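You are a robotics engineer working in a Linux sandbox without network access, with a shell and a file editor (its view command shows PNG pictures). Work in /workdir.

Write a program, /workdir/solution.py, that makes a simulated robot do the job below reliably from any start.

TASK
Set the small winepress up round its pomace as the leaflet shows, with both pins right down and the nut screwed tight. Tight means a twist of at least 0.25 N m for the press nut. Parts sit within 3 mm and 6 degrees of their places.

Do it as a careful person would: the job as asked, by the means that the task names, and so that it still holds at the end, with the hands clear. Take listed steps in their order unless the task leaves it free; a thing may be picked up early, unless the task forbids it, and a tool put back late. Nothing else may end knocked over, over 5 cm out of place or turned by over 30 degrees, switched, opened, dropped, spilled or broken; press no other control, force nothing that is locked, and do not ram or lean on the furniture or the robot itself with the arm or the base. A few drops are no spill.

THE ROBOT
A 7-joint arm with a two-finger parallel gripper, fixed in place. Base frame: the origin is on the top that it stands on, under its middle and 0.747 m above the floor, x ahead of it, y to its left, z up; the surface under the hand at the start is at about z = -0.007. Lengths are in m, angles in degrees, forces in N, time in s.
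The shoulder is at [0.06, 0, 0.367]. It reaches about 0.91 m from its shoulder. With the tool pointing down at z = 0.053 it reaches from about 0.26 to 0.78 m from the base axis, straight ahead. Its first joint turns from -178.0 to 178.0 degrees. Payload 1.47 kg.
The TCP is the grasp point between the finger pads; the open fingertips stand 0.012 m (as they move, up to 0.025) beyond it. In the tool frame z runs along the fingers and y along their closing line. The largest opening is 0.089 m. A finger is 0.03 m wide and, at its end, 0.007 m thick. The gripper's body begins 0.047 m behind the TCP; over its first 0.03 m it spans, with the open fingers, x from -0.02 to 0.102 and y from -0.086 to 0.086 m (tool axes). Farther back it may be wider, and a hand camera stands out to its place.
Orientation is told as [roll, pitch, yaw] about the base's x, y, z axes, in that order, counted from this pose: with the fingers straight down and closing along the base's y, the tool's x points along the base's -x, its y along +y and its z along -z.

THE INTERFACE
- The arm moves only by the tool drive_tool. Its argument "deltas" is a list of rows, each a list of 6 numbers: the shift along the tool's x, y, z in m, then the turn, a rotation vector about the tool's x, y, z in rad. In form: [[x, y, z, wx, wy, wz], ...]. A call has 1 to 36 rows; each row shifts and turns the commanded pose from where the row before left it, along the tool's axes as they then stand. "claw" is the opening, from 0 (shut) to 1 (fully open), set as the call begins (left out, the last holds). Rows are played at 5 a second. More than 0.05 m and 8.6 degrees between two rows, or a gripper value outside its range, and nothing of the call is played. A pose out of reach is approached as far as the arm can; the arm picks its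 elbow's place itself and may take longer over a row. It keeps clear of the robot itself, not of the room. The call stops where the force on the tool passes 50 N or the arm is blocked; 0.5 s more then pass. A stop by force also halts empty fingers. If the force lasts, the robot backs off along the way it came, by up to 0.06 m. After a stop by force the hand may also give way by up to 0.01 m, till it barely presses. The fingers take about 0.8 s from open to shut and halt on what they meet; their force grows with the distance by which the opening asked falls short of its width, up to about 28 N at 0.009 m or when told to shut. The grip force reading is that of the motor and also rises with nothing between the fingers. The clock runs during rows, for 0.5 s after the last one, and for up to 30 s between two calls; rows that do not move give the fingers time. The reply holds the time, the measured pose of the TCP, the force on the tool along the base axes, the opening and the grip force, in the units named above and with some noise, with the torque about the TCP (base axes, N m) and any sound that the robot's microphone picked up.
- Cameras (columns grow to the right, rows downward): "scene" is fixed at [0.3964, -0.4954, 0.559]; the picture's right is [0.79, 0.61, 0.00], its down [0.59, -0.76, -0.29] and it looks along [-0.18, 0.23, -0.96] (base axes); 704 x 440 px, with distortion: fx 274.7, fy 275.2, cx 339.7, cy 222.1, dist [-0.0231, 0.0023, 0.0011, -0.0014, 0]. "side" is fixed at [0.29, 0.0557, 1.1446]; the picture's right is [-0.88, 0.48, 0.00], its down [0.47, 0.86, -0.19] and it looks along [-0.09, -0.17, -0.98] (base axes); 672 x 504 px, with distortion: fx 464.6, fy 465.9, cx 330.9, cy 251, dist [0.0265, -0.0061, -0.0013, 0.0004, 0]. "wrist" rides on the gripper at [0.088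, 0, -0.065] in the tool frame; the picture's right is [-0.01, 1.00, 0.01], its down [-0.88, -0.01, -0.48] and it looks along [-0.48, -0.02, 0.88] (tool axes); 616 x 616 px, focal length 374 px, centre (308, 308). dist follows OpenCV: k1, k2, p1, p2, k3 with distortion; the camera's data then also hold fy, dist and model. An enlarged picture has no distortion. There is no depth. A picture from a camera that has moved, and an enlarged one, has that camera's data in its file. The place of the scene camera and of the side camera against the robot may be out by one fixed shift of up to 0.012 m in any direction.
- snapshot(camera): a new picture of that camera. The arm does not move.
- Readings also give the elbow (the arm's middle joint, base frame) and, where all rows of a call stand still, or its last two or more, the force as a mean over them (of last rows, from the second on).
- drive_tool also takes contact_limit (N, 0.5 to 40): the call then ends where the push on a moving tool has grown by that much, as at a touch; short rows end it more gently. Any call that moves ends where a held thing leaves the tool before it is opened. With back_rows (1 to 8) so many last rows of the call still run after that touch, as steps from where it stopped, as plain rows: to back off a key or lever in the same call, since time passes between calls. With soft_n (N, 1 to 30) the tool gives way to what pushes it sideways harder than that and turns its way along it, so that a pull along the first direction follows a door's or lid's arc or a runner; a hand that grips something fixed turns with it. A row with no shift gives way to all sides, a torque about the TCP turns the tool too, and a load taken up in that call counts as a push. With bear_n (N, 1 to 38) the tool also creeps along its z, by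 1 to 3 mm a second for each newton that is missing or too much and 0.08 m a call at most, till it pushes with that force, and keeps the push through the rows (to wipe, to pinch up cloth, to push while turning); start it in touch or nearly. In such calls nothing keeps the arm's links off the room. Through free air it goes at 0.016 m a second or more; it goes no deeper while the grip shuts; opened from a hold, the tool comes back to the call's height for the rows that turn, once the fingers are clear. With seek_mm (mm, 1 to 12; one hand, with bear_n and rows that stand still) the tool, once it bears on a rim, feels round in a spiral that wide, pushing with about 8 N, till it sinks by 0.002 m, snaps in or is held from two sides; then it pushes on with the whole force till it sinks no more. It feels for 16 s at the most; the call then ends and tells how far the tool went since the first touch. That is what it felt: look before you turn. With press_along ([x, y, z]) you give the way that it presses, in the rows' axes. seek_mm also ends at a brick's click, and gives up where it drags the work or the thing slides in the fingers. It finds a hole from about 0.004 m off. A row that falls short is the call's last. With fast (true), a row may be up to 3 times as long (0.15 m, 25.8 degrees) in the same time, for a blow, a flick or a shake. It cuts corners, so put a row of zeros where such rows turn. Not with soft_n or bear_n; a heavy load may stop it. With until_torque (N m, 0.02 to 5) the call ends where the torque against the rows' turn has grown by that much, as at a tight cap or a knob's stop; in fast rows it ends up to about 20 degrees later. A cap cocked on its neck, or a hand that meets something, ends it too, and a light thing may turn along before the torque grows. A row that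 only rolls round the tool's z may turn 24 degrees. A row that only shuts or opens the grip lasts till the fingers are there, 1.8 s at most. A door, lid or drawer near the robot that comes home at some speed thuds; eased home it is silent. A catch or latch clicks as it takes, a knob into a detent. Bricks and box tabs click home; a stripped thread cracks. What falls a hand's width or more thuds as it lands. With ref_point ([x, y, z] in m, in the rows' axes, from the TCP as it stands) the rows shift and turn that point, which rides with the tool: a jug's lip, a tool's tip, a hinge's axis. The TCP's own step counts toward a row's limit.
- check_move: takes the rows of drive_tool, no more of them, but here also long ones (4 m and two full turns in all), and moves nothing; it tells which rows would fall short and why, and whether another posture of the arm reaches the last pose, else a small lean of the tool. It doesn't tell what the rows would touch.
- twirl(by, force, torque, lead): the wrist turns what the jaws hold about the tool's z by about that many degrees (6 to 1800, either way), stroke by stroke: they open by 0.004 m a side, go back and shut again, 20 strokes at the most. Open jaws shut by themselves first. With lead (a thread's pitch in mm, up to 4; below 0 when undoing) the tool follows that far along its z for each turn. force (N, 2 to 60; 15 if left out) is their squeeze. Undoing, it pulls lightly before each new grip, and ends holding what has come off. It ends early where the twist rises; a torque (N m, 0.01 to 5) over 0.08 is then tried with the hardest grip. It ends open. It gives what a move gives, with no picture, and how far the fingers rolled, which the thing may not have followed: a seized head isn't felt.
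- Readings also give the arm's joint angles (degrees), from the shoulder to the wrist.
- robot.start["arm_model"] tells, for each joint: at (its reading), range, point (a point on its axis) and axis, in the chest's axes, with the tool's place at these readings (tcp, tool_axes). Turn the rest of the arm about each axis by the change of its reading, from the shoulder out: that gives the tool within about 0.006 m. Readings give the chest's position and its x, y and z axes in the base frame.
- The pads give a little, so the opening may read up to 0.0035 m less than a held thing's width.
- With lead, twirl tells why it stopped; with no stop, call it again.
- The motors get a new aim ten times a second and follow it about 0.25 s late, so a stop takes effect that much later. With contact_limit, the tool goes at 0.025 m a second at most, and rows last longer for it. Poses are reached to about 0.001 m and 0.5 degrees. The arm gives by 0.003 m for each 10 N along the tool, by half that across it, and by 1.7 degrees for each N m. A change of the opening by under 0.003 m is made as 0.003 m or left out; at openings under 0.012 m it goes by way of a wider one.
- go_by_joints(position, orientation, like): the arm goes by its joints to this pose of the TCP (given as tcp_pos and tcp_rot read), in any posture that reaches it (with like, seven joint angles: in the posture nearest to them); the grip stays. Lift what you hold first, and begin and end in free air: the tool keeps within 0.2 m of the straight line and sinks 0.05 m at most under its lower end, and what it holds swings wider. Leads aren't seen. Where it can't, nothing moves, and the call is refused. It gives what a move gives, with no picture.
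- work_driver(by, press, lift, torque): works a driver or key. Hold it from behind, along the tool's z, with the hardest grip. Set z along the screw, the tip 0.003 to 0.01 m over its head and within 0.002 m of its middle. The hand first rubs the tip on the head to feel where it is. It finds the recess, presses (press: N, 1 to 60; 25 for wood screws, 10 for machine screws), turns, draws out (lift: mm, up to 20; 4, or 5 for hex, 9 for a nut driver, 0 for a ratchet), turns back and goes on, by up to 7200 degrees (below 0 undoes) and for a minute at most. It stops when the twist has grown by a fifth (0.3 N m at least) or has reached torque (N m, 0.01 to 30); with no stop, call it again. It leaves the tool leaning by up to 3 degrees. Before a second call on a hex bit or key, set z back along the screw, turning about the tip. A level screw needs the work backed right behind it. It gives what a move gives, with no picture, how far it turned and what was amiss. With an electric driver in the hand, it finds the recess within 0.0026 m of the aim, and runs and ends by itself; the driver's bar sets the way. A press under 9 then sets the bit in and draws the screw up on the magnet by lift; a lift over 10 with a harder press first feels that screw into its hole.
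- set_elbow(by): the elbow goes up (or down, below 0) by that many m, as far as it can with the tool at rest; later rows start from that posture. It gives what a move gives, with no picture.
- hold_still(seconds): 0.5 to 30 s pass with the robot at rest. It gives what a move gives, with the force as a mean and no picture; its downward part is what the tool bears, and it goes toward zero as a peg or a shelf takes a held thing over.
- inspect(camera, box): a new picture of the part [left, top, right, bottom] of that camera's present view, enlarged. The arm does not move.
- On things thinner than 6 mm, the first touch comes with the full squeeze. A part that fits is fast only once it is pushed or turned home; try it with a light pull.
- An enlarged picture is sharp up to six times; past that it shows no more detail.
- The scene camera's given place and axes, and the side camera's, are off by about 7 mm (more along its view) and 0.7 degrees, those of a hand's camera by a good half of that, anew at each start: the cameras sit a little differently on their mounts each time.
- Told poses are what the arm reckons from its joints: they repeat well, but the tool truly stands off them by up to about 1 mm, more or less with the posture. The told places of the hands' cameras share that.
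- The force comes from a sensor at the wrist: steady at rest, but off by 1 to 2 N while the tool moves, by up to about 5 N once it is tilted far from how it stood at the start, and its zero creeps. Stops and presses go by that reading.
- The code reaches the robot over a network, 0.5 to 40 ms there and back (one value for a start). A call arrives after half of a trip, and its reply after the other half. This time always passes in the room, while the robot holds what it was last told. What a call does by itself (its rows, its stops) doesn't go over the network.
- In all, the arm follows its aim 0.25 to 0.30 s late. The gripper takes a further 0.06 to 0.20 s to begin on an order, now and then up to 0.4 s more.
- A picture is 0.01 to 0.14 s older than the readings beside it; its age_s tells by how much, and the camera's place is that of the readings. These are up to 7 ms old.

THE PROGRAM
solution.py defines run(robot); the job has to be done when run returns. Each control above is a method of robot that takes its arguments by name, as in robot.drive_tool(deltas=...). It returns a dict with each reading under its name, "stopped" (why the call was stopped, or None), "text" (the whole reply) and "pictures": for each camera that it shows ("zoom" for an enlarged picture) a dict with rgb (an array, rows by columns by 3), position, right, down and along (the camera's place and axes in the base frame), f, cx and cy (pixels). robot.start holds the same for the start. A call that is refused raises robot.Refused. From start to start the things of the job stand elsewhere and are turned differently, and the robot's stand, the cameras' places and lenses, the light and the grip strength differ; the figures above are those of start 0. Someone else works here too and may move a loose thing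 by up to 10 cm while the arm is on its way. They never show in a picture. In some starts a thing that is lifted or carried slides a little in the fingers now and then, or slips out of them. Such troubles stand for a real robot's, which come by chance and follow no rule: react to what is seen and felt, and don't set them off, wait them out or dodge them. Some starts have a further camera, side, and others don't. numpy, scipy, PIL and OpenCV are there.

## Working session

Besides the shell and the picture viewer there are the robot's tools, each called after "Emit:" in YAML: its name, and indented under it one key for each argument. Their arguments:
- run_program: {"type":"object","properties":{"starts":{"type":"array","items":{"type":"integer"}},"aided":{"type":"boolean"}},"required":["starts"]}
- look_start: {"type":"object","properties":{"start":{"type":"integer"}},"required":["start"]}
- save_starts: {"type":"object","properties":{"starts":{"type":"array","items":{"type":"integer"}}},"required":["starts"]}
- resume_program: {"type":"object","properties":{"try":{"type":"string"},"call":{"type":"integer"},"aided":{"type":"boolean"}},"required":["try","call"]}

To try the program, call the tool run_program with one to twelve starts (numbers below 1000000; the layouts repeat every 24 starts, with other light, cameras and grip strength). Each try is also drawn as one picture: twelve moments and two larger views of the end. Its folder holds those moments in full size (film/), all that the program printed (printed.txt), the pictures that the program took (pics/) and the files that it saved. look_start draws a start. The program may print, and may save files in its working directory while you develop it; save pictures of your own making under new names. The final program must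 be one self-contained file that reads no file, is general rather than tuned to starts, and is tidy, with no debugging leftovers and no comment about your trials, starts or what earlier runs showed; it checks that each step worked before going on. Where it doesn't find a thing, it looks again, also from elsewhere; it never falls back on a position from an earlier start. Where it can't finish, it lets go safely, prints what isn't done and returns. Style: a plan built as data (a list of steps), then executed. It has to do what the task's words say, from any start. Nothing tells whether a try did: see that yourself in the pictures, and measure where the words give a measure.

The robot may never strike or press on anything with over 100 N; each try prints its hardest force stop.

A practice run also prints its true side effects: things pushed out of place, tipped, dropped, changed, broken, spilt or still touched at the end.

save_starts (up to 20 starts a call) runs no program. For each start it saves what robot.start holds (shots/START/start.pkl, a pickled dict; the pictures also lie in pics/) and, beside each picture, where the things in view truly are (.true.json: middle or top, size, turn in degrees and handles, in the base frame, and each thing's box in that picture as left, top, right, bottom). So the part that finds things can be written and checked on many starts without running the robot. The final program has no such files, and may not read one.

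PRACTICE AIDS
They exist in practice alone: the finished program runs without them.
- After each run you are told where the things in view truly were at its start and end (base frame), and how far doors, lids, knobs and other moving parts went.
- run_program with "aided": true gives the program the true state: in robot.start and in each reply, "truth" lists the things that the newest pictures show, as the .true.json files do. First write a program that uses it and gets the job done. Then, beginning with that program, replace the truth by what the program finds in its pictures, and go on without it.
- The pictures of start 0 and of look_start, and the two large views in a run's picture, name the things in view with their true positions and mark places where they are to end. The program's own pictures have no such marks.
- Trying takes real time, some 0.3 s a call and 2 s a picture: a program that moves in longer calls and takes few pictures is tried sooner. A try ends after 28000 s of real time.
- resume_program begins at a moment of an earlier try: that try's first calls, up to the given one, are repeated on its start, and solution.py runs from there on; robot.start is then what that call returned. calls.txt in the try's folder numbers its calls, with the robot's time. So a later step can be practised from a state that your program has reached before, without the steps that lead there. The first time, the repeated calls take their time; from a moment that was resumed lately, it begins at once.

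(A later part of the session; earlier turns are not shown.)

View /workdir/dev/scenes0.png

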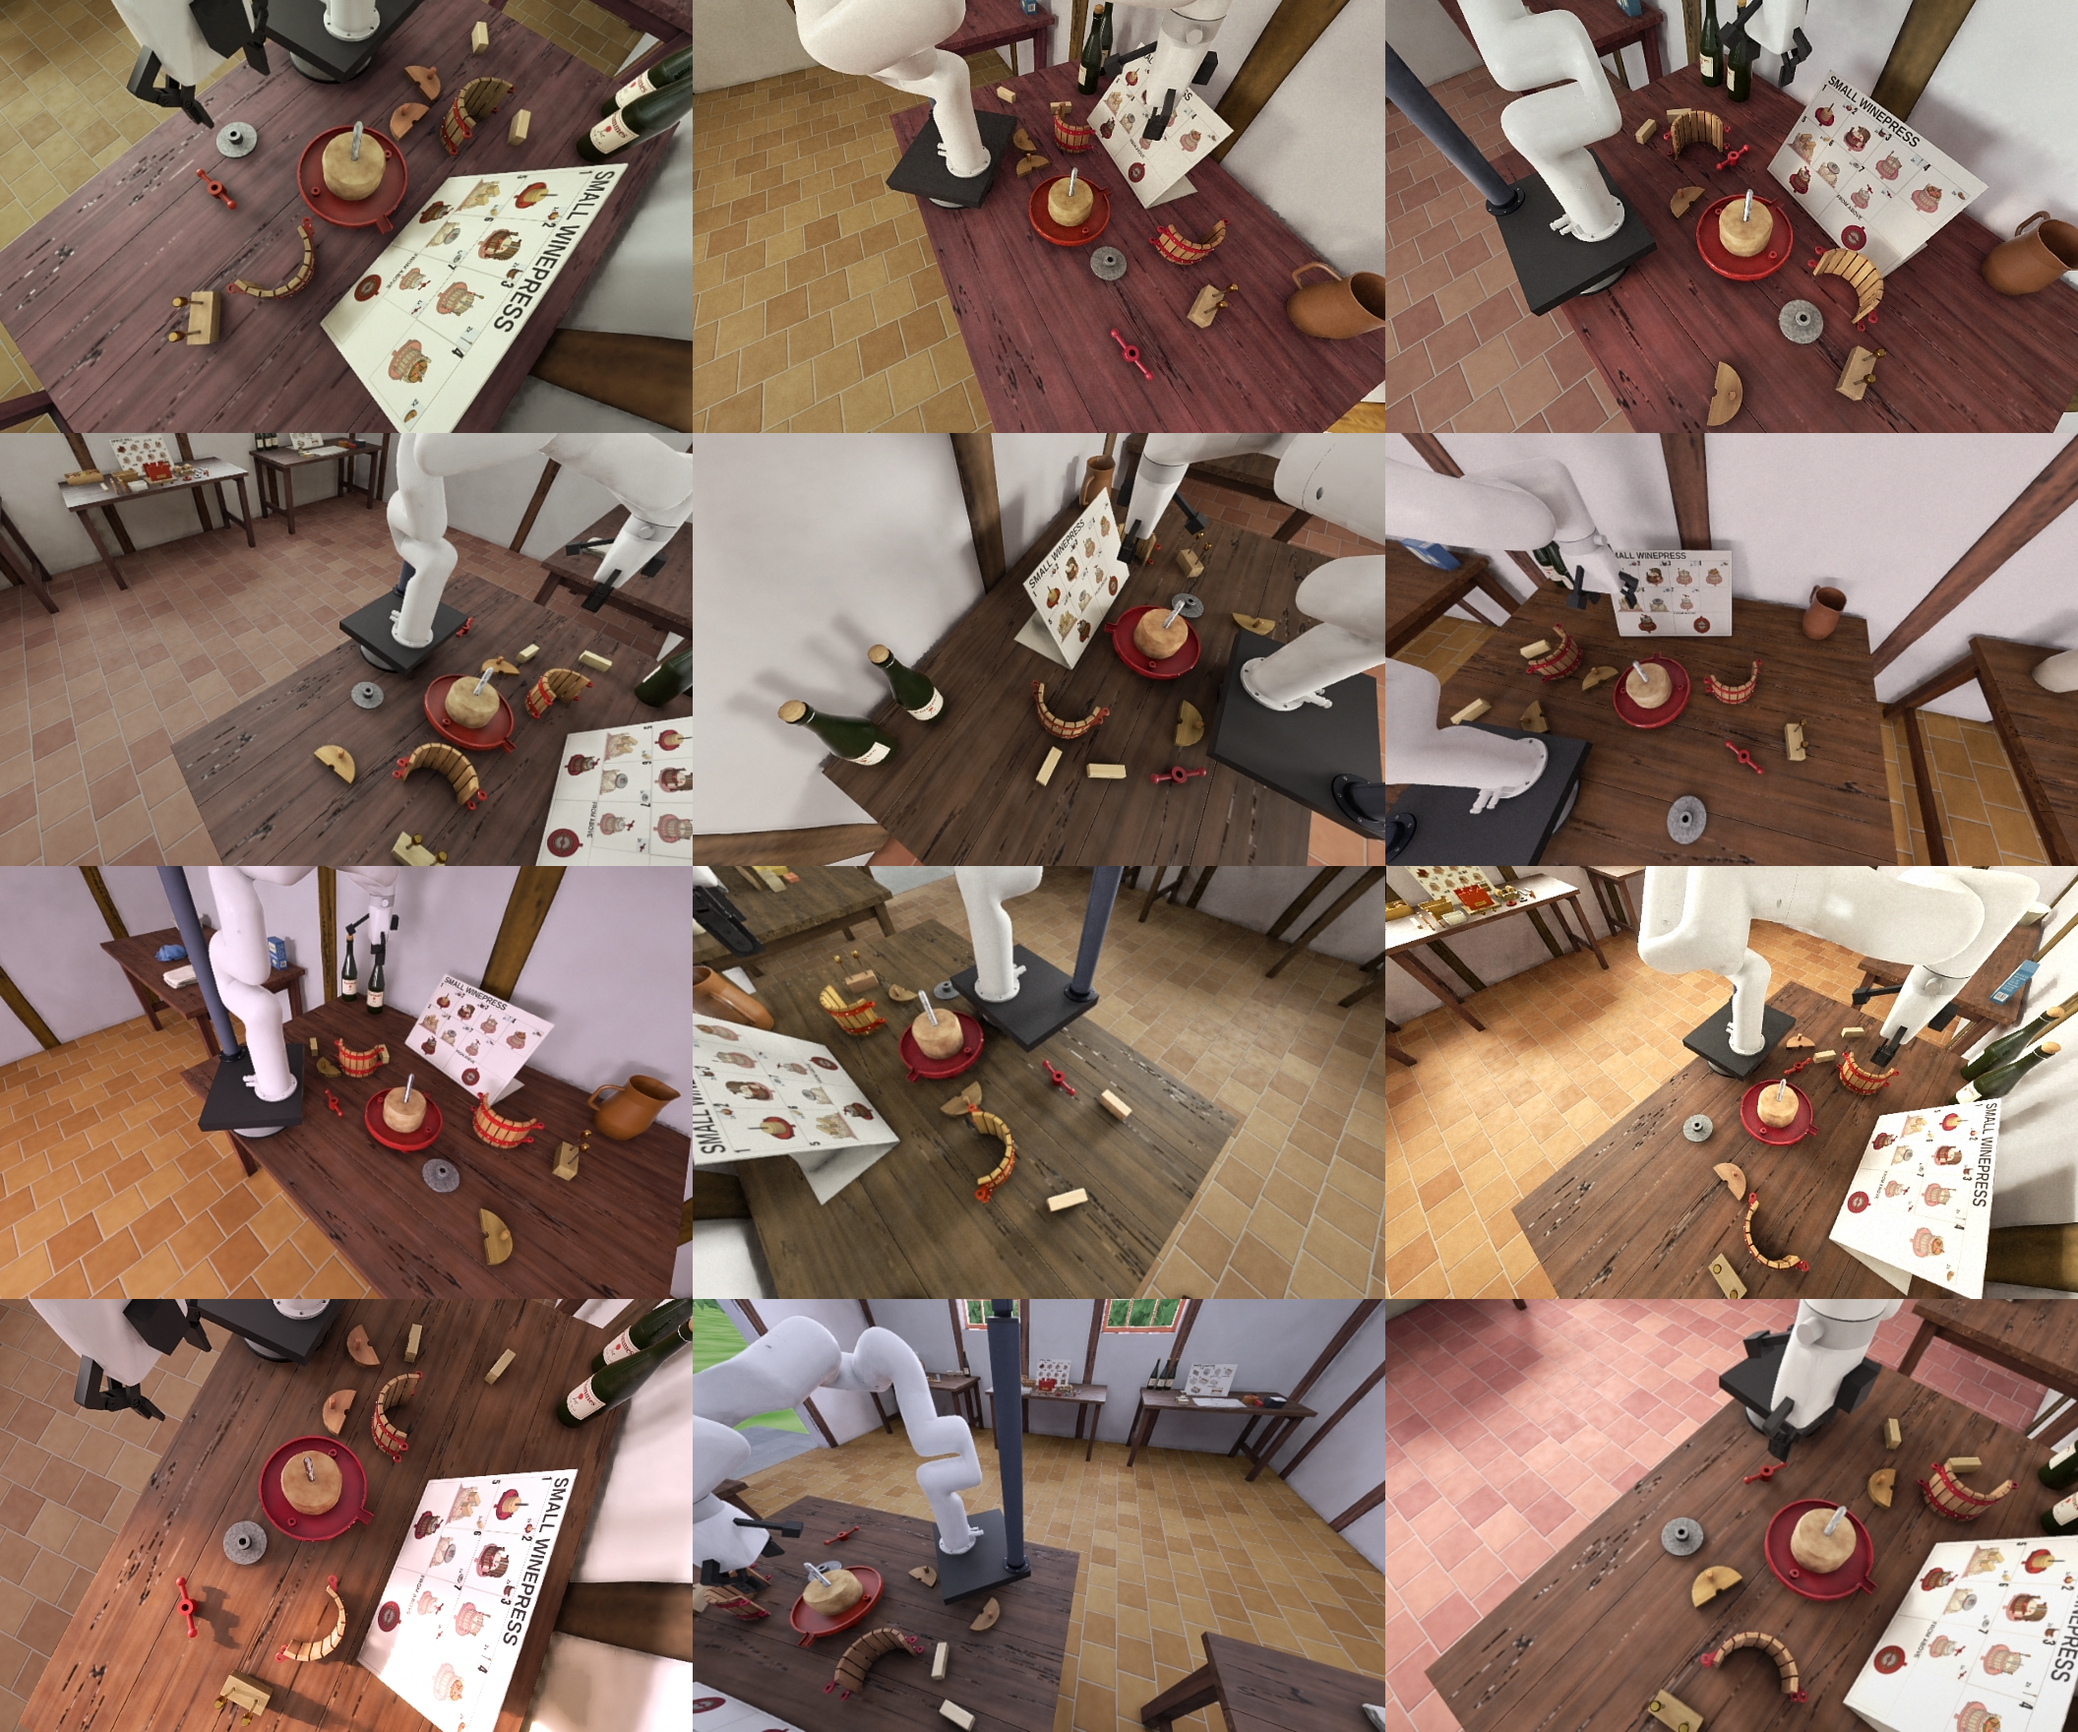

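View /workdir/dev/scenes1.png

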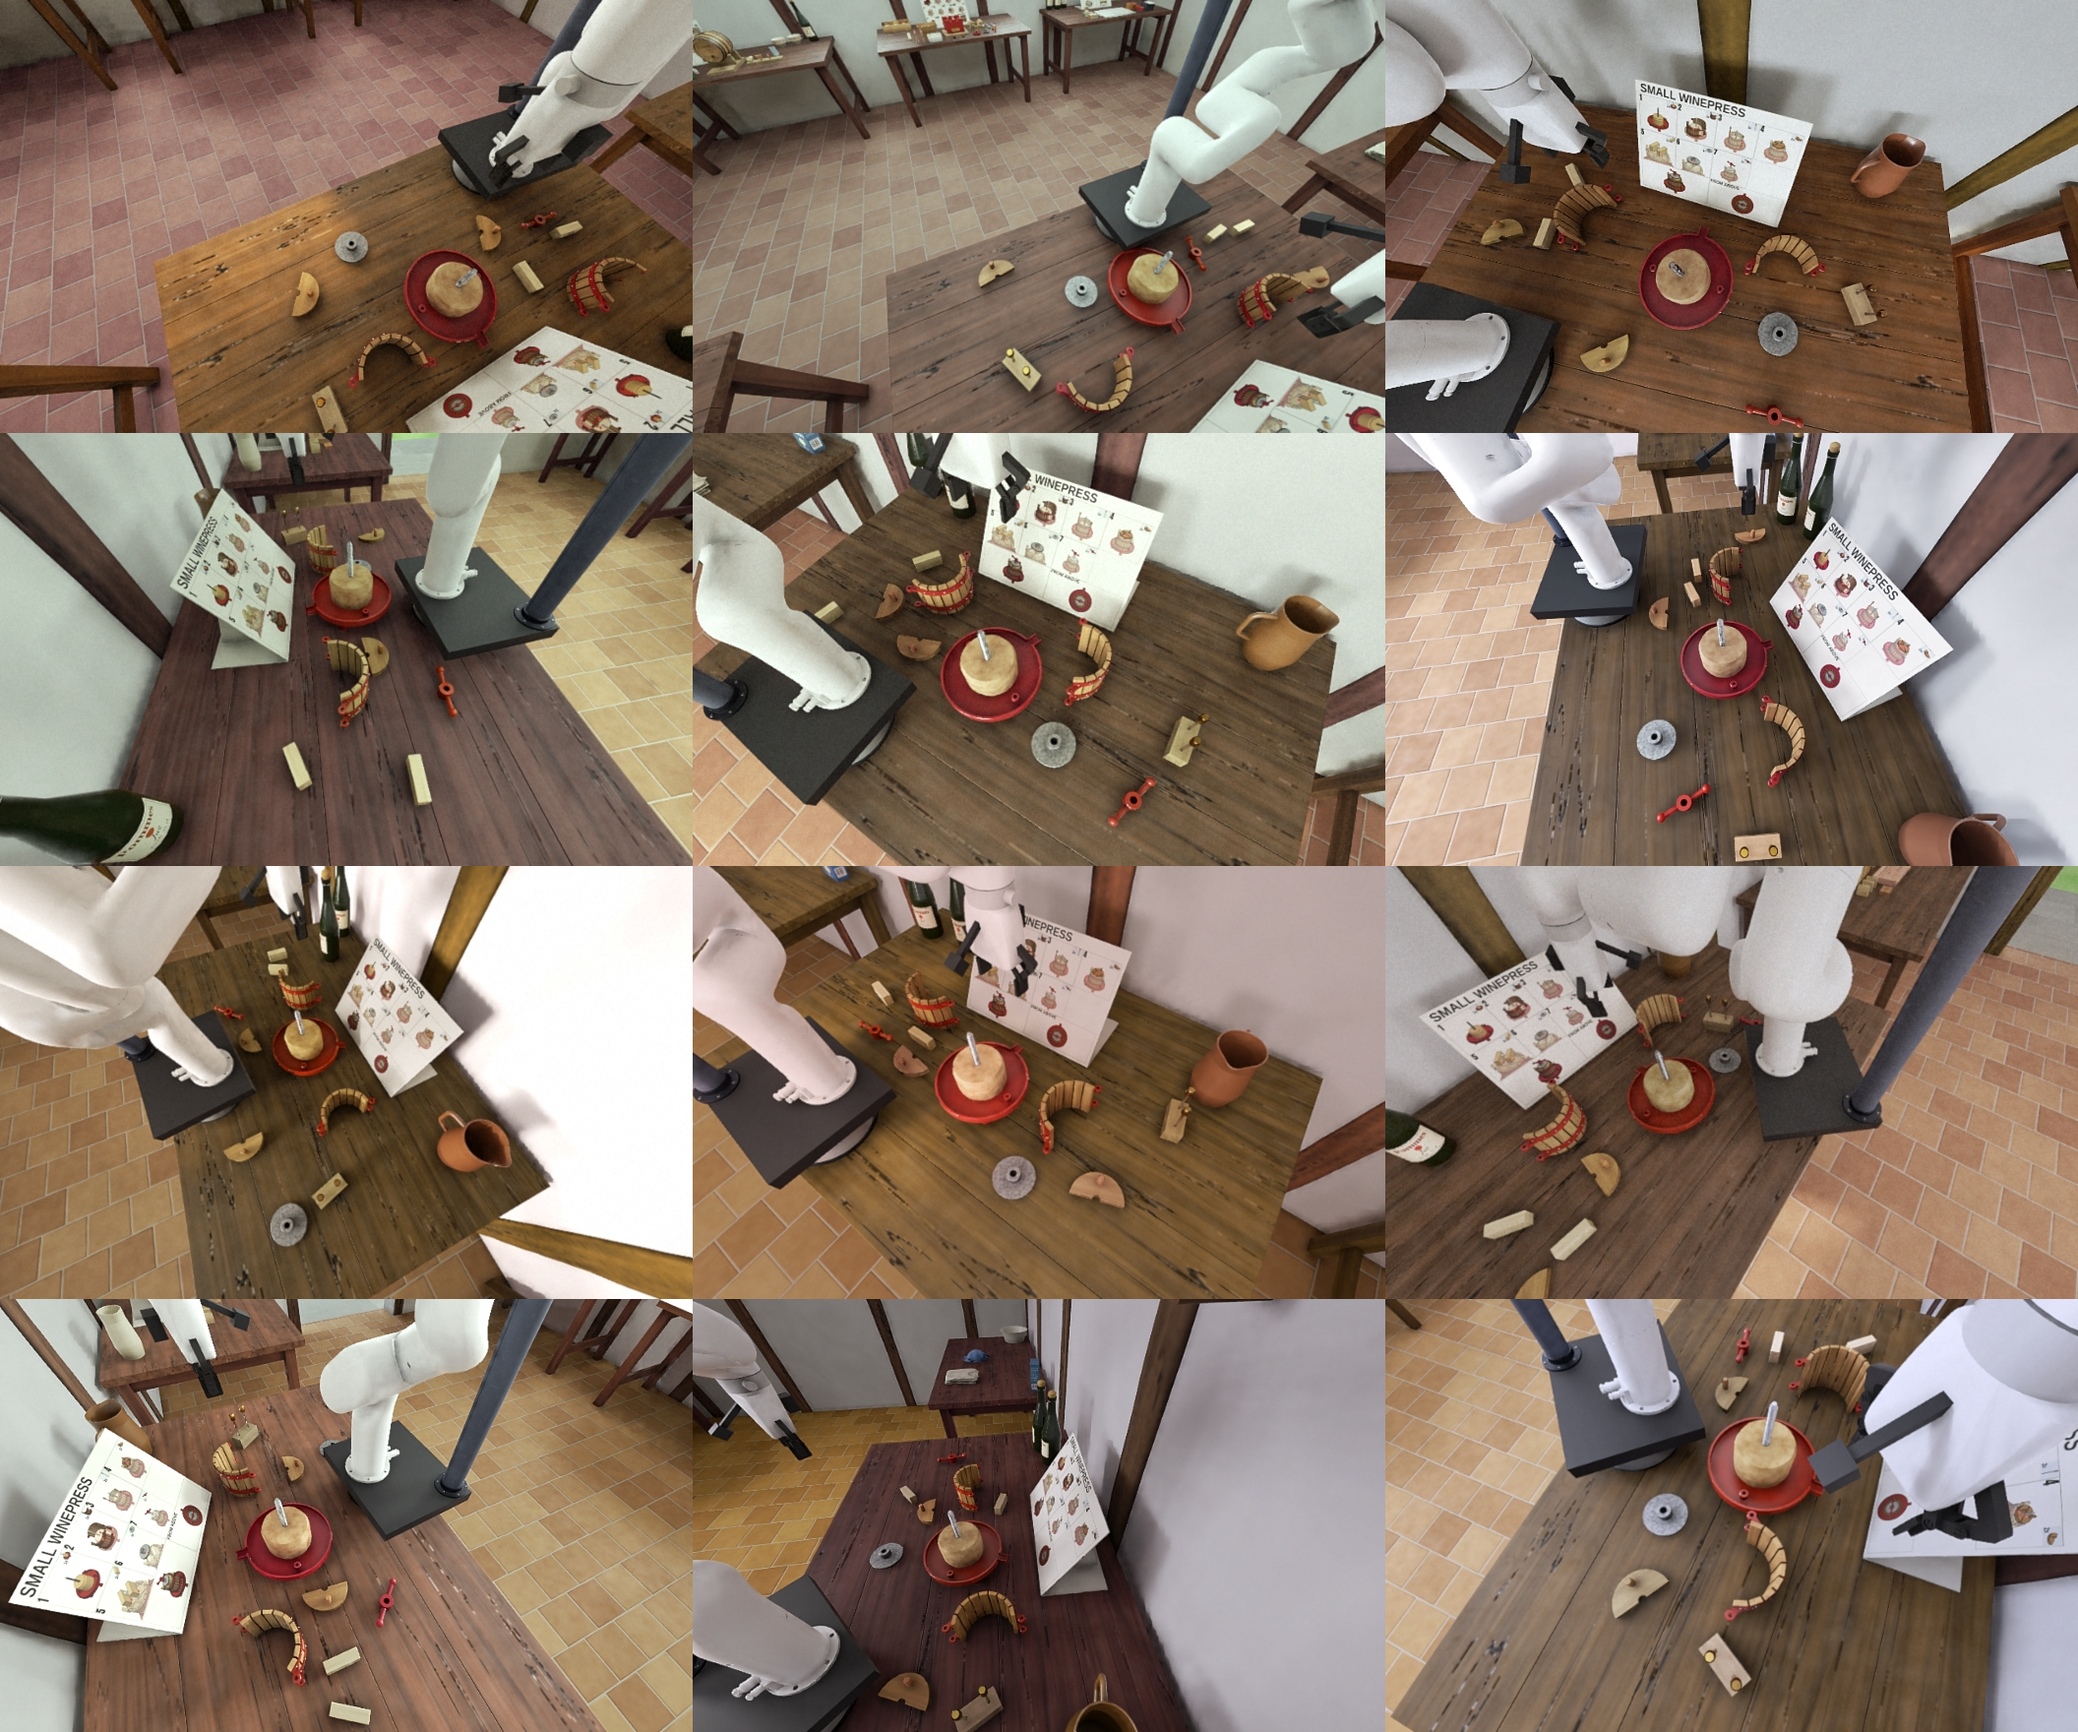

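```bash
cd /workdir; python3 -c "
import pickle,json,glob
import numpy as np
for i in range(24):
  s=pickle.load(open(f'shots/{i}/start.pkl','rb'))
  T={}
  for c in ['scene','side','wrist']:
    for t in json.load(open(f'shots/{i}/pics/000_{c}.true.json'))['things']:
      T[(t['name'],tuple(t['centre']))]=t
  print('==',i,s['tcp_pos'],s['tcp_rot'],list(s['pictures']), s['pictures']['scene']['position'],s['pictures']['side']['position'], s['pictures']['wrist']['f'])
  if i<8:
   for t in T.values(): print('  ',t['name'],t['centre'],t['size'],t['yaw'],t['tilt'], 'r=%.2f'%np.hypot(*t['centre'][:2]))
"

```

```text
== 0 [0.155, -0.391, 0.2947] [0.0, 0.0, 0.0] ['scene', 'wrist', 'side'] [ 0.3964 -0.4954  0.559 ] [0.29   0.0557 1.1446] 373.6
   press base [0.287, -0.289, 0.102] [0.226, 0.251, 0.218] -113.0 0 r=0.41
   cage half [0.396, -0.005, 0.048] [0.187, 0.08, 0.11] -97.0 0 r=0.40
   cage half [0.296, -0.518, 0.048] [0.187, 0.08, 0.11] 80.0 0 r=0.60
   locking pin [0.208, -0.658, 0.058] [0.016, 0.016, 0.119] -140.0 1 r=0.69
   locking pin [0.241, -0.696, 0.058] [0.016, 0.016, 0.119] -141.0 1 r=0.74
   half-moon board [0.278, -0.067, 0.016] [0.116, 0.057, 0.045] -95.0 0 r=0.29
   press block [0.509, 0.072, 0.01] [0.024, 0.078, 0.034] 16.0 0 r=0.51
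   half-moon board [0.26, 0.059, 0.016] [0.116, 0.057, 0.045] 158.0 0 r=0.27
   press block [0.301, 0.266, 0.01] [0.024, 0.078, 0.034] 32.0 0 r=0.40
   pressure plate [-0.004, -0.359, 0.007] [0.096, 0.096, 0.028] 171.0 0 r=0.36
   press nut [0.056, -0.479, 0.008] [0.127, 0.03, 0.03] -6.0 0 r=0.48
   pin block [0.225, -0.678, 0.013] [0.09, 0.04, 0.04] -50.0 0 r=0.71
   leaflet [0.519, -0.356, 0.126] [0.42, 0.193, 0.265] -95.0 0 r=0.63
== 1 [0.4978, -0.0262, 0.3714] [-0.1, 0.0, 0.1] ['scene', 'wrist', 'side'] [ 0.3973 -0.4897  0.7235] [0.569  0.0962 1.1986] 407.5
   press base [0.38, -0.044, 0.103] [0.226, 0.251, 0.218] -49.0 0 r=0.38
   cage half [0.306, 0.253, 0.049] [0.187, 0.08, 0.11] -43.0 0 r=0.40
   cage half [0.703, -0.083, 0.049] [0.187, 0.08, 0.11] 19.0 0 r=0.71
   locking pin [0.738, -0.253, 0.059] [0.016, 0.016, 0.119] -25.0 1 r=0.78
   locking pin [0.761, -0.209, 0.059] [0.016, 0.016, 0.119] -3.0 2 r=0.79
   half-moon board [0.209, 0.114, 0.017] [0.116, 0.057, 0.045] -138.0 0 r=0.24
   press block [0.249, 0.408, 0.011] [0.024, 0.078, 0.034] -70.0 0 r=0.48
   half-moon board [0.155, 0.204, 0.017] [0.116, 0.057, 0.045] -51.0 0 r=0.26
   press block [0.023, 0.433, 0.011] [0.024, 0.078, 0.034] -114.0 0 r=0.43
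   pressure plate [0.505, -0.168, 0.008] [0.096, 0.096, 0.028] -61.0 0 r=0.53
   press nut [0.581, -0.379, 0.009] [0.127, 0.03, 0.03] -39.0 0 r=0.69
   leaflet [0.553, 0.26, 0.127] [0.42, 0.193, 0.265] -56.0 0 r=0.61
== 2 [0.4574, -0.0744, 0.3637] [0.0, -0.1, 0.0] ['scene', 'wrist', 'side'] [ 0.0562 -0.4908  0.723 ] [ 0.0451 -0.2793  1.1372] 415.5
   press base [0.342, -0.197, 0.104] [0.226, 0.251, 0.218] -78.0 0 r=0.39
   cage half [0.414, 0.146, 0.05] [0.187, 0.08, 0.11] 158.0 0 r=0.44
   cage half [0.444, -0.43, 0.05] [0.187, 0.08, 0.11] 86.0 0 r=0.62
   locking pin [0.308, -0.58, 0.059] [0.016, 0.016, 0.119] -67.0 1 r=0.66
   locking pin [0.354, -0.56, 0.059] [0.016, 0.016, 0.119] -51.0 1 r=0.66
   half-moon board [0.277, -0.002, 0.017] [0.116, 0.057, 0.045] -161.0 0 r=0.28
   press block [0.316, 0.286, 0.012] [0.024, 0.078, 0.034] -61.0 0 r=0.43
   half-moon board [0.101, -0.456, 0.017] [0.116, 0.057, 0.045] 44.0 0 r=0.47
   press block [0.438, 0.289, 0.012] [0.024, 0.078, 0.034] -118.0 0 r=0.52
   pressure plate [0.317, -0.427, 0.009] [0.096, 0.096, 0.028] -109.0 0 r=0.53
   press nut [0.472, 0.04, 0.01] [0.127, 0.03, 0.03] 8.0 0 r=0.47
   leaflet [0.621, -0.255, 0.127] [0.42, 0.193, 0.265] -92.0 0 r=0.67
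== 3 [0.3931, 0.1676, 0.3459] [0.0, 0.0, 0.0] ['scene', 'wrist', 'side'] [ 0.3892 -0.6403  0.724 ] [0.6003 0.289  1.4687] 338.1
   press base [0.323, -0.071, 0.101] [0.226, 0.251, 0.218] -100.0 0 r=0.33
   cage half [0.448, 0.159, 0.047] [0.187, 0.08, 0.11] -110.0 0 r=0.48
   cage half [0.353, -0.277, 0.047] [0.187, 0.08, 0.11] -154.0 0 r=0.45
   locking pin [0.398, -0.442, 0.056] [0.016, 0.016, 0.119] -104.0 2 r=0.59
   locking pin [0.445, -0.432, 0.056] [0.016, 0.016, 0.119] -97.0 2 r=0.62
   half-moon board [0.292, 0.187, 0.014] [0.116, 0.057, 0.045] -138.0 0 r=0.35
   press block [0.503, 0.448, 0.009] [0.024, 0.078, 0.034] -86.0 0 r=0.67
   half-moon board [0.168, -0.414, 0.014] [0.116, 0.057, 0.045] -171.0 0 r=0.45
   press block [0.334, 0.311, 0.009] [0.024, 0.078, 0.034] 170.0 0 r=0.46
   pressure plate [0.081, -0.214, 0.006] [0.096, 0.096, 0.028] 61.0 0 r=0.23
   press nut [0.122, 0.268, 0.007] [0.127, 0.03, 0.03] 97.0 0 r=0.29
   apple juice bottle [0.665, 0.427, 0.147] [0.08, 0.08, 0.31] -138.0 0 r=0.79
== 4 [0.4605, -0.0483, 0.2984] [0.1, 0.0, 0.0] ['scene', 'wrist', 'side'] [0.4052 0.4909 0.7217] [0.5742 0.4237 1.369 ] 349.6
   press base [0.324, -0.03, 0.102] [0.226, 0.251, 0.218] -80.0 0 r=0.33
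   cage half [0.439, 0.282, 0.048] [0.187, 0.08, 0.11] -175.0 0 r=0.52
   cage half [0.507, -0.361, 0.048] [0.187, 0.08, 0.11] 15.0 0 r=0.62
   locking pin [0.284, -0.393, 0.057] [0.016, 0.016, 0.119] -140.0 1 r=0.48
   locking pin [0.317, -0.433, 0.057] [0.016, 0.016, 0.119] -95.0 0 r=0.54
   half-moon board [0.158, 0.138, 0.015] [0.116, 0.057, 0.045] -85.0 0 r=0.21
   press block [0.3, 0.337, 0.01] [0.024, 0.078, 0.034] -62.0 0 r=0.45
   half-moon board [0.072, -0.255, 0.015] [0.116, 0.057, 0.045] -167.0 0 r=0.26
   press block [0.416, 0.392, 0.01] [0.024, 0.078, 0.034] 179.0 0 r=0.57
   pressure plate [0.257, -0.242, 0.007] [0.096, 0.096, 0.028] -84.0 0 r=0.35
   press nut [0.16, 0.265, 0.008] [0.127, 0.03, 0.03] 38.0 0 r=0.31
   leaflet [0.564, -0.071, 0.125] [0.42, 0.193, 0.265] -92.0 0 r=0.57
== 5 [0.4382, -0.1494, 0.301] [0.0, 0.0, 0.0] ['scene', 'wrist', 'side'] [ 0.0613 -0.4984  0.7282] [ 0.5737 -0.1436  1.1282] 389.4
   press base [0.329, -0.22, 0.108] [0.226, 0.251, 0.218] -77.0 0 r=0.40
   cage half [0.389, 0.119, 0.054] [0.187, 0.08, 0.11] 2.0 0 r=0.41
   cage half [0.372, -0.474, 0.054] [0.187, 0.08, 0.11] -61.0 0 r=0.60
   locking pin [0.213, -0.663, 0.063] [0.016, 0.016, 0.119] -82.0 1 r=0.70
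   locking pin [0.264, -0.658, 0.063] [0.016, 0.016, 0.119] -53.0 2 r=0.71
   half-moon board [0.352, -0.012, 0.021] [0.116, 0.057, 0.045] 133.0 0 r=0.35
   press block [0.172, 0.303, 0.016] [0.024, 0.078, 0.034] -119.0 0 r=0.35
   half-moon board [0.18, 0.112, 0.021] [0.116, 0.057, 0.045] -133.0 0 r=0.21
   press block [0.413, 0.253, 0.016] [0.024, 0.078, 0.034] -139.0 0 r=0.48
   pressure plate [0.018, -0.403, 0.013] [0.096, 0.096, 0.028] -166.0 0 r=0.40
   press nut [0.178, -0.523, 0.014] [0.127, 0.03, 0.03] -120.0 0 r=0.55
   leaflet [0.654, -0.199, 0.131] [0.42, 0.193, 0.265] -81.0 0 r=0.68
== 6 [0.4088, 0.3437, 0.3553] [0.0, 0.0, 0.1] ['scene', 'wrist', 'side'] [ 0.2213 -0.6354  0.7289] [ 0.3509 -0.3457  1.1305] 338.9
   press base [0.446, -0.095, 0.106] [0.226, 0.251, 0.218] -48.0 0 r=0.46
   cage half [0.327, 0.173, 0.052] [0.187, 0.08, 0.11] -23.0 0 r=0.37
   cage half [0.706, -0.156, 0.052] [0.187, 0.08, 0.11] -52.0 0 r=0.72
   locking pin [0.836, -0.289, 0.061] [0.016, 0.016, 0.119] -39.0 1 r=0.88
   locking pin [0.868, -0.25, 0.061] [0.016, 0.016, 0.119] -39.0 1 r=0.90
   half-moon board [0.213, 0.18, 0.019] [0.116, 0.057, 0.045] -57.0 0 r=0.28
   press block [0.444, 0.241, 0.014] [0.024, 0.078, 0.034] -177.0 0 r=0.51
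   half-moon board [0.582, -0.438, 0.019] [0.116, 0.057, 0.045] 76.0 0 r=0.73
   press block [0.17, 0.309, 0.014] [0.024, 0.078, 0.034] -176.0 0 r=0.35
   pressure plate [0.506, -0.276, 0.011] [0.096, 0.096, 0.028] 46.0 0 r=0.58
   press nut [0.234, -0.003, 0.012] [0.127, 0.03, 0.03] 111.0 0 r=0.23
   apple juice bottle [0.467, 0.602, 0.152] [0.08, 0.08, 0.31] -21.0 0 r=0.76
== 7 [0.4592, -0.018, 0.3893] [0.0, -0.1, -0.1] ['scene', 'wrist', 'side'] [0.393  0.4924 0.5595] [0.2169 0.2759 1.1753] 346.3
   press base [0.284, 0.018, 0.101] [0.226, 0.251, 0.218] -68.0 0 r=0.28
   cage half [0.352, 0.346, 0.047] [0.187, 0.08, 0.11] -121.0 0 r=0.49
   cage half [0.423, -0.265, 0.047] [0.187, 0.08, 0.11] 112.0 0 r=0.50
   locking pin [0.303, -0.436, 0.056] [0.016, 0.016, 0.119] -99.0 1 r=0.53
   locking pin [0.355, -0.446, 0.056] [0.016, 0.016, 0.119] -135.0 1 r=0.57
   half-moon board [0.26, -0.297, 0.014] [0.116, 0.057, 0.045] 107.0 0 r=0.39
   press block [0.053, 0.448, 0.009] [0.024, 0.078, 0.034] -1.0 0 r=0.45
   half-moon board [0.326, 0.19, 0.014] [0.116, 0.057, 0.045] -178.0 0 r=0.38
   press block [0.301, 0.517, 0.009] [0.024, 0.078, 0.034] 63.0 0 r=0.60
   pressure plate [0.121, -0.217, 0.006] [0.096, 0.096, 0.028] -93.0 0 r=0.25
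   press nut [0.101, 0.297, 0.007] [0.127, 0.03, 0.03] -96.0 0 r=0.31
   leaflet [0.614, -0.035, 0.124] [0.42, 0.193, 0.265] -85.0 0 r=0.61
== 8 [0.4399, -0.0284, 0.3512] [0.0, 0.1, 0.0] ['scene', 'wrist', 'side'] [ 0.3929 -0.4909  0.7228] [0.3055 0.1169 1.1478] 393.8
== 9 [0.1389, -0.3855, 0.3807] [-0.1, 0.0, 0.0] ['scene', 'wrist', 'side'] [ 0.3985 -0.4971  0.7174] [ 0.4601 -0.0381  1.5232] 346.7
== 10 [0.4448, 0.1266, 0.3009] [0.0, 0.0, 0.0] ['scene', 'wrist', 'side'] [0.0444 0.6361 0.7295] [0.7552 0.1504 1.1305] 392.1
== 11 [0.2437, -0.3395, 0.3608] [0.0, 0.0, 0.0] ['scene', 'wrist', 'side'] [ 0.3932 -0.6434  0.7187] [ 0.6775 -0.3291  1.4759] 348.2
== 12 [0.2285, -0.2757, 0.3755] [0.1, 0.0, 0.1] ['scene', 'wrist', 'side'] [ 0.3908 -0.6462  0.724 ] [ 0.5485 -0.296   1.0916] 420.8
== 13 [0.4539, -0.0901, 0.3671] [-0.1, 0.1, 0.0] ['scene', 'wrist', 'side'] [ 0.3885 -0.4944  0.7246] [ 0.2496 -0.572   1.4964] 355.2
== 14 [0.4336, -0.1626, 0.3142] [0.0, 0.0, 0.0] ['scene', 'wrist', 'side'] [ 0.2278 -0.4981  0.7171] [-0.0371 -0.4176  1.1323] 376.8
== 15 [0.3721, -0.2896, 0.2985] [0.0, 0.0, -0.2] ['scene', 'wrist', 'side'] [0.3968 0.4876 0.563 ] [ 0.3309 -0.3388  1.1096] 339.4
== 16 [0.378, -0.1837, 0.3959] [0.0, 0.0, 0.0] ['scene', 'wrist', 'side'] [ 0.0584 -0.4947  0.7235] [ 0.5684 -0.2416  1.4786] 367.5
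== 17 [0.4574, 0.0051, 0.3122] [0.1, -0.1, -0.5] ['scene', 'wrist', 'side'] [ 0.4008 -0.6402  0.7214] [ 0.5172 -0.474   1.1741] 396.2
== 18 [0.4471, 0.12, 0.336] [0.0, 0.0, 0.0] ['scene', 'wrist', 'side'] [ 0.2243 -0.4929  0.727 ] [ 0.588  -0.4307  1.4998] 356.8
== 19 [0.4016, -0.2463, 0.2985] [0.0, 0.0, 0.0] ['scene', 'wrist', 'side'] [ 0.0583 -0.6431  0.722 ] [0.3716 0.0757 1.4882] 405.2
== 20 [0.4585, -0.0657, 0.294] [-0.1, 0.0, 0.1] ['scene', 'wrist', 'side'] [0.2185 0.4882 0.7258] [0.1181 0.2273 1.4641] 343.4
== 21 [0.3736, -0.1176, 0.3952] [0.0, 0.0, 0.0] ['scene', 'wrist', 'side'] [0.3945 0.4901 0.7186] [0.6186 0.4145 1.4472] 389.2
== 22 [0.2998, 0.395, 0.3209] [-0.1, -0.1, 0.0] ['scene', 'wrist', 'side'] [ 0.2308 -0.4911  0.7244] [0.3742 0.5973 1.4472] 338.8
== 23 [0.2487, -0.4182, 0.3016] [0.1, 0.1, 0.0] ['scene', 'wrist', 'side'] [ 0.0525 -0.4933  0.5658] [ 0.3678 -0.486   1.4713] 367.2
```

```bash
cd /workdir; cat > dev/lay.py <<'E'
import pickle,json,glob
import numpy as np, cv2
def things(i):
  T={}
  for c in ['scene','side','wrist']:
    try:
      for t in json.load(open(f'/workdir/shots/{i}/pics/000_{c}.true.json'))['things']:
        T[(t['name'],tuple(t['centre']))]=t
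    except FileNotFoundError: pass
  return list(T.values())
if __name__=='__main__':
  W=np.full((4*440,6*330,3),255,np.uint8)
  R={}
  for i in range(24):
    im=np.full((440,330,3),255,np.uint8)
    S=230
    P=lambda x,y:(int(70+x*S),int(220-y*S))
    for r in (0.26,0.78): cv2.circle(im,P(0,0),int(r*S),(200,200,200))
    cv2.circle(im,P(0,0),3,(0,0,0),-1)
    for t in things(i):
      R.setdefault(t['name'],[]).append((np.hypot(*t['centre'][:2]),np.degrees(np.arctan2(t['centre'][1],t['centre'][0])),t['foot_top_z'][0],tuple(t['size'])))
      a=np.radians(t['yaw']);c=np.array(t['centre'][:2]);M=np.array([[np.cos(a),-np.sin(a)],[np.sin(a),np.cos(a)]])
      q=[P(*(c+M@(np.array(s)*t['size'][:2]/2))) for s in [(1,1),(1,-1),(-1,-1),(-1,1)]]
      col={'press base':(0,0,255),'cage half':(0,128,255),'locking pin':(255,0,255),'half-moon board':(0,160,0),'press block':(200,160,0),'pressure plate':(100,100,100),'press nut':(0,0,128)}.get(t['name'],(255,0,0))
      cv2.polylines(im,[np.array(q)],True,col,1)
    cv2.putText(im,str(i),(5,20),0,0.6,(0,0,0));cv2.rectangle(im,(0,0),(329,439),(0,0,0))
    W[(i//6)*440:(i//6+1)*440,(i%6)*330:(i%6+1)*330]=im
  cv2.imwrite('dev/lay.png',W)
  for k,v in R.items():
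    print(k,len(v),'r',np.round(sorted(x[0] for x in v),2),'ang',round(min(x[1] for x in v)),round(max(x[1] for x in v)),'z',min(x[2] for x in v),max(x[2] for x in v),set(x[3] for x in v))
E
python3 dev/lay.py
cat > solution.py <<'E'
import numpy as np
def run(robot):
    print(robot.start.get('truth'))
    for box in ([440,60,520,140],[400,90,480,170],[390,130,470,210],[470,110,550,190],[440,150,520,230],[530,150,610,230],[440,200,520,280]):
        r=robot.inspect(camera='scene',box=box)
        print({k:(v if k!='rgb' else v.shape) for k,v in r['pictures']['zoom'].items()})
    print(r.keys()); print(r['text'])
E
```

```text
press base 24 r [0.28 0.28 0.3  0.32 0.33 0.33 0.33 0.36 0.36 0.36 0.36 0.38 0.39 0.39
 0.4  0.41 0.45 0.46 0.46 0.46 0.46 0.47 0.48 0.49] ang -51 12 z -0.01 0.0 {(0.226, 0.251, 0.218)}
cage half 48 r [0.37 0.38 0.39 0.39 0.39 0.4  0.4  0.4  0.4  0.41 0.41 0.42 0.44 0.44
 0.44 0.45 0.45 0.45 0.46 0.46 0.47 0.47 0.48 0.48 0.48 0.49 0.5  0.5
 0.52 0.54 0.54 0.56 0.57 0.6  0.6  0.62 0.62 0.63 0.63 0.68 0.68 0.69
 0.7  0.71 0.71 0.71 0.72 0.73] ang -72 45 z -0.01 0.0 {(0.187, 0.08, 0.11)}
locking pin 48 r [0.29 0.34 0.37 0.41 0.48 0.51 0.52 0.52 0.52 0.52 0.53 0.54 0.57 0.57
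 0.59 0.59 0.59 0.62 0.64 0.66 0.66 0.66 0.68 0.69 0.7  0.71 0.71 0.74
 0.74 0.76 0.78 0.79 0.8  0.81 0.81 0.82 0.83 0.83 0.84 0.85 0.85 0.86
 0.86 0.86 0.86 0.87 0.88 0.9 ] ang -88 -8 z -0.005 0.004 {(0.016, 0.016, 0.119)}
half-moon board 48 r [0.2  0.2  0.2  0.21 0.21 0.21 0.22 0.23 0.23 0.24 0.25 0.25 0.25 0.26
 0.26 0.26 0.27 0.27 0.27 0.27 0.28 0.28 0.29 0.29 0.29 0.33 0.34 0.35
 0.35 0.36 0.38 0.38 0.39 0.41 0.45 0.45 0.47 0.47 0.5  0.55 0.56 0.56
 0.57 0.58 0.66 0.71 0.73 0.77] ang -104 84 z -0.01 0.0 {(0.116, 0.057, 0.045)}
press block 48 r [0.29 0.3  0.3  0.3  0.3  0.31 0.31 0.32 0.33 0.35 0.35 0.35 0.38 0.39
 0.39 0.4  0.43 0.43 0.43 0.44 0.45 0.45 0.46 0.48 0.48 0.48 0.49 0.49
 0.49 0.51 0.51 0.51 0.51 0.52 0.53 0.54 0.57 0.58 0.59 0.6  0.62 0.64
 0.64 0.66 0.67 0.67 0.69 0.76] ang -19 87 z -0.01 0.0 {(0.024, 0.078, 0.034)}
pressure plate 24 r [0.22 0.22 0.23 0.24 0.25 0.33 0.34 0.34 0.35 0.36 0.37 0.4  0.48 0.48
 0.48 0.5  0.51 0.53 0.53 0.54 0.55 0.56 0.58 0.65] ang -91 35 z -0.01 0.0 {(0.096, 0.096, 0.028)}
press nut 24 r [0.23 0.23 0.24 0.24 0.24 0.25 0.27 0.29 0.29 0.31 0.31 0.32 0.37 0.39
 0.47 0.48 0.55 0.58 0.63 0.65 0.67 0.69 0.72 0.88] ang -83 71 z -0.01 0.0 {(0.127, 0.03, 0.03)}
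pin block 4 r [0.32 0.55 0.65 0.71] ang -87 -49 z -0.007 0.0 {(0.09, 0.04, 0.04)}
leaflet 18 r [0.57 0.57 0.61 0.61 0.62 0.63 0.63 0.65 0.66 0.66 0.67 0.67 0.67 0.68
 0.71 0.72 0.72 0.72] ang -34 29 z -0.01 0.0 {(0.42, 0.193, 0.265)}
apple juice bottle 5 r [0.64 0.76 0.77 0.78 0.79] ang 10 52 z -0.01 -0.001 {(0.08, 0.08, 0.31)}
```

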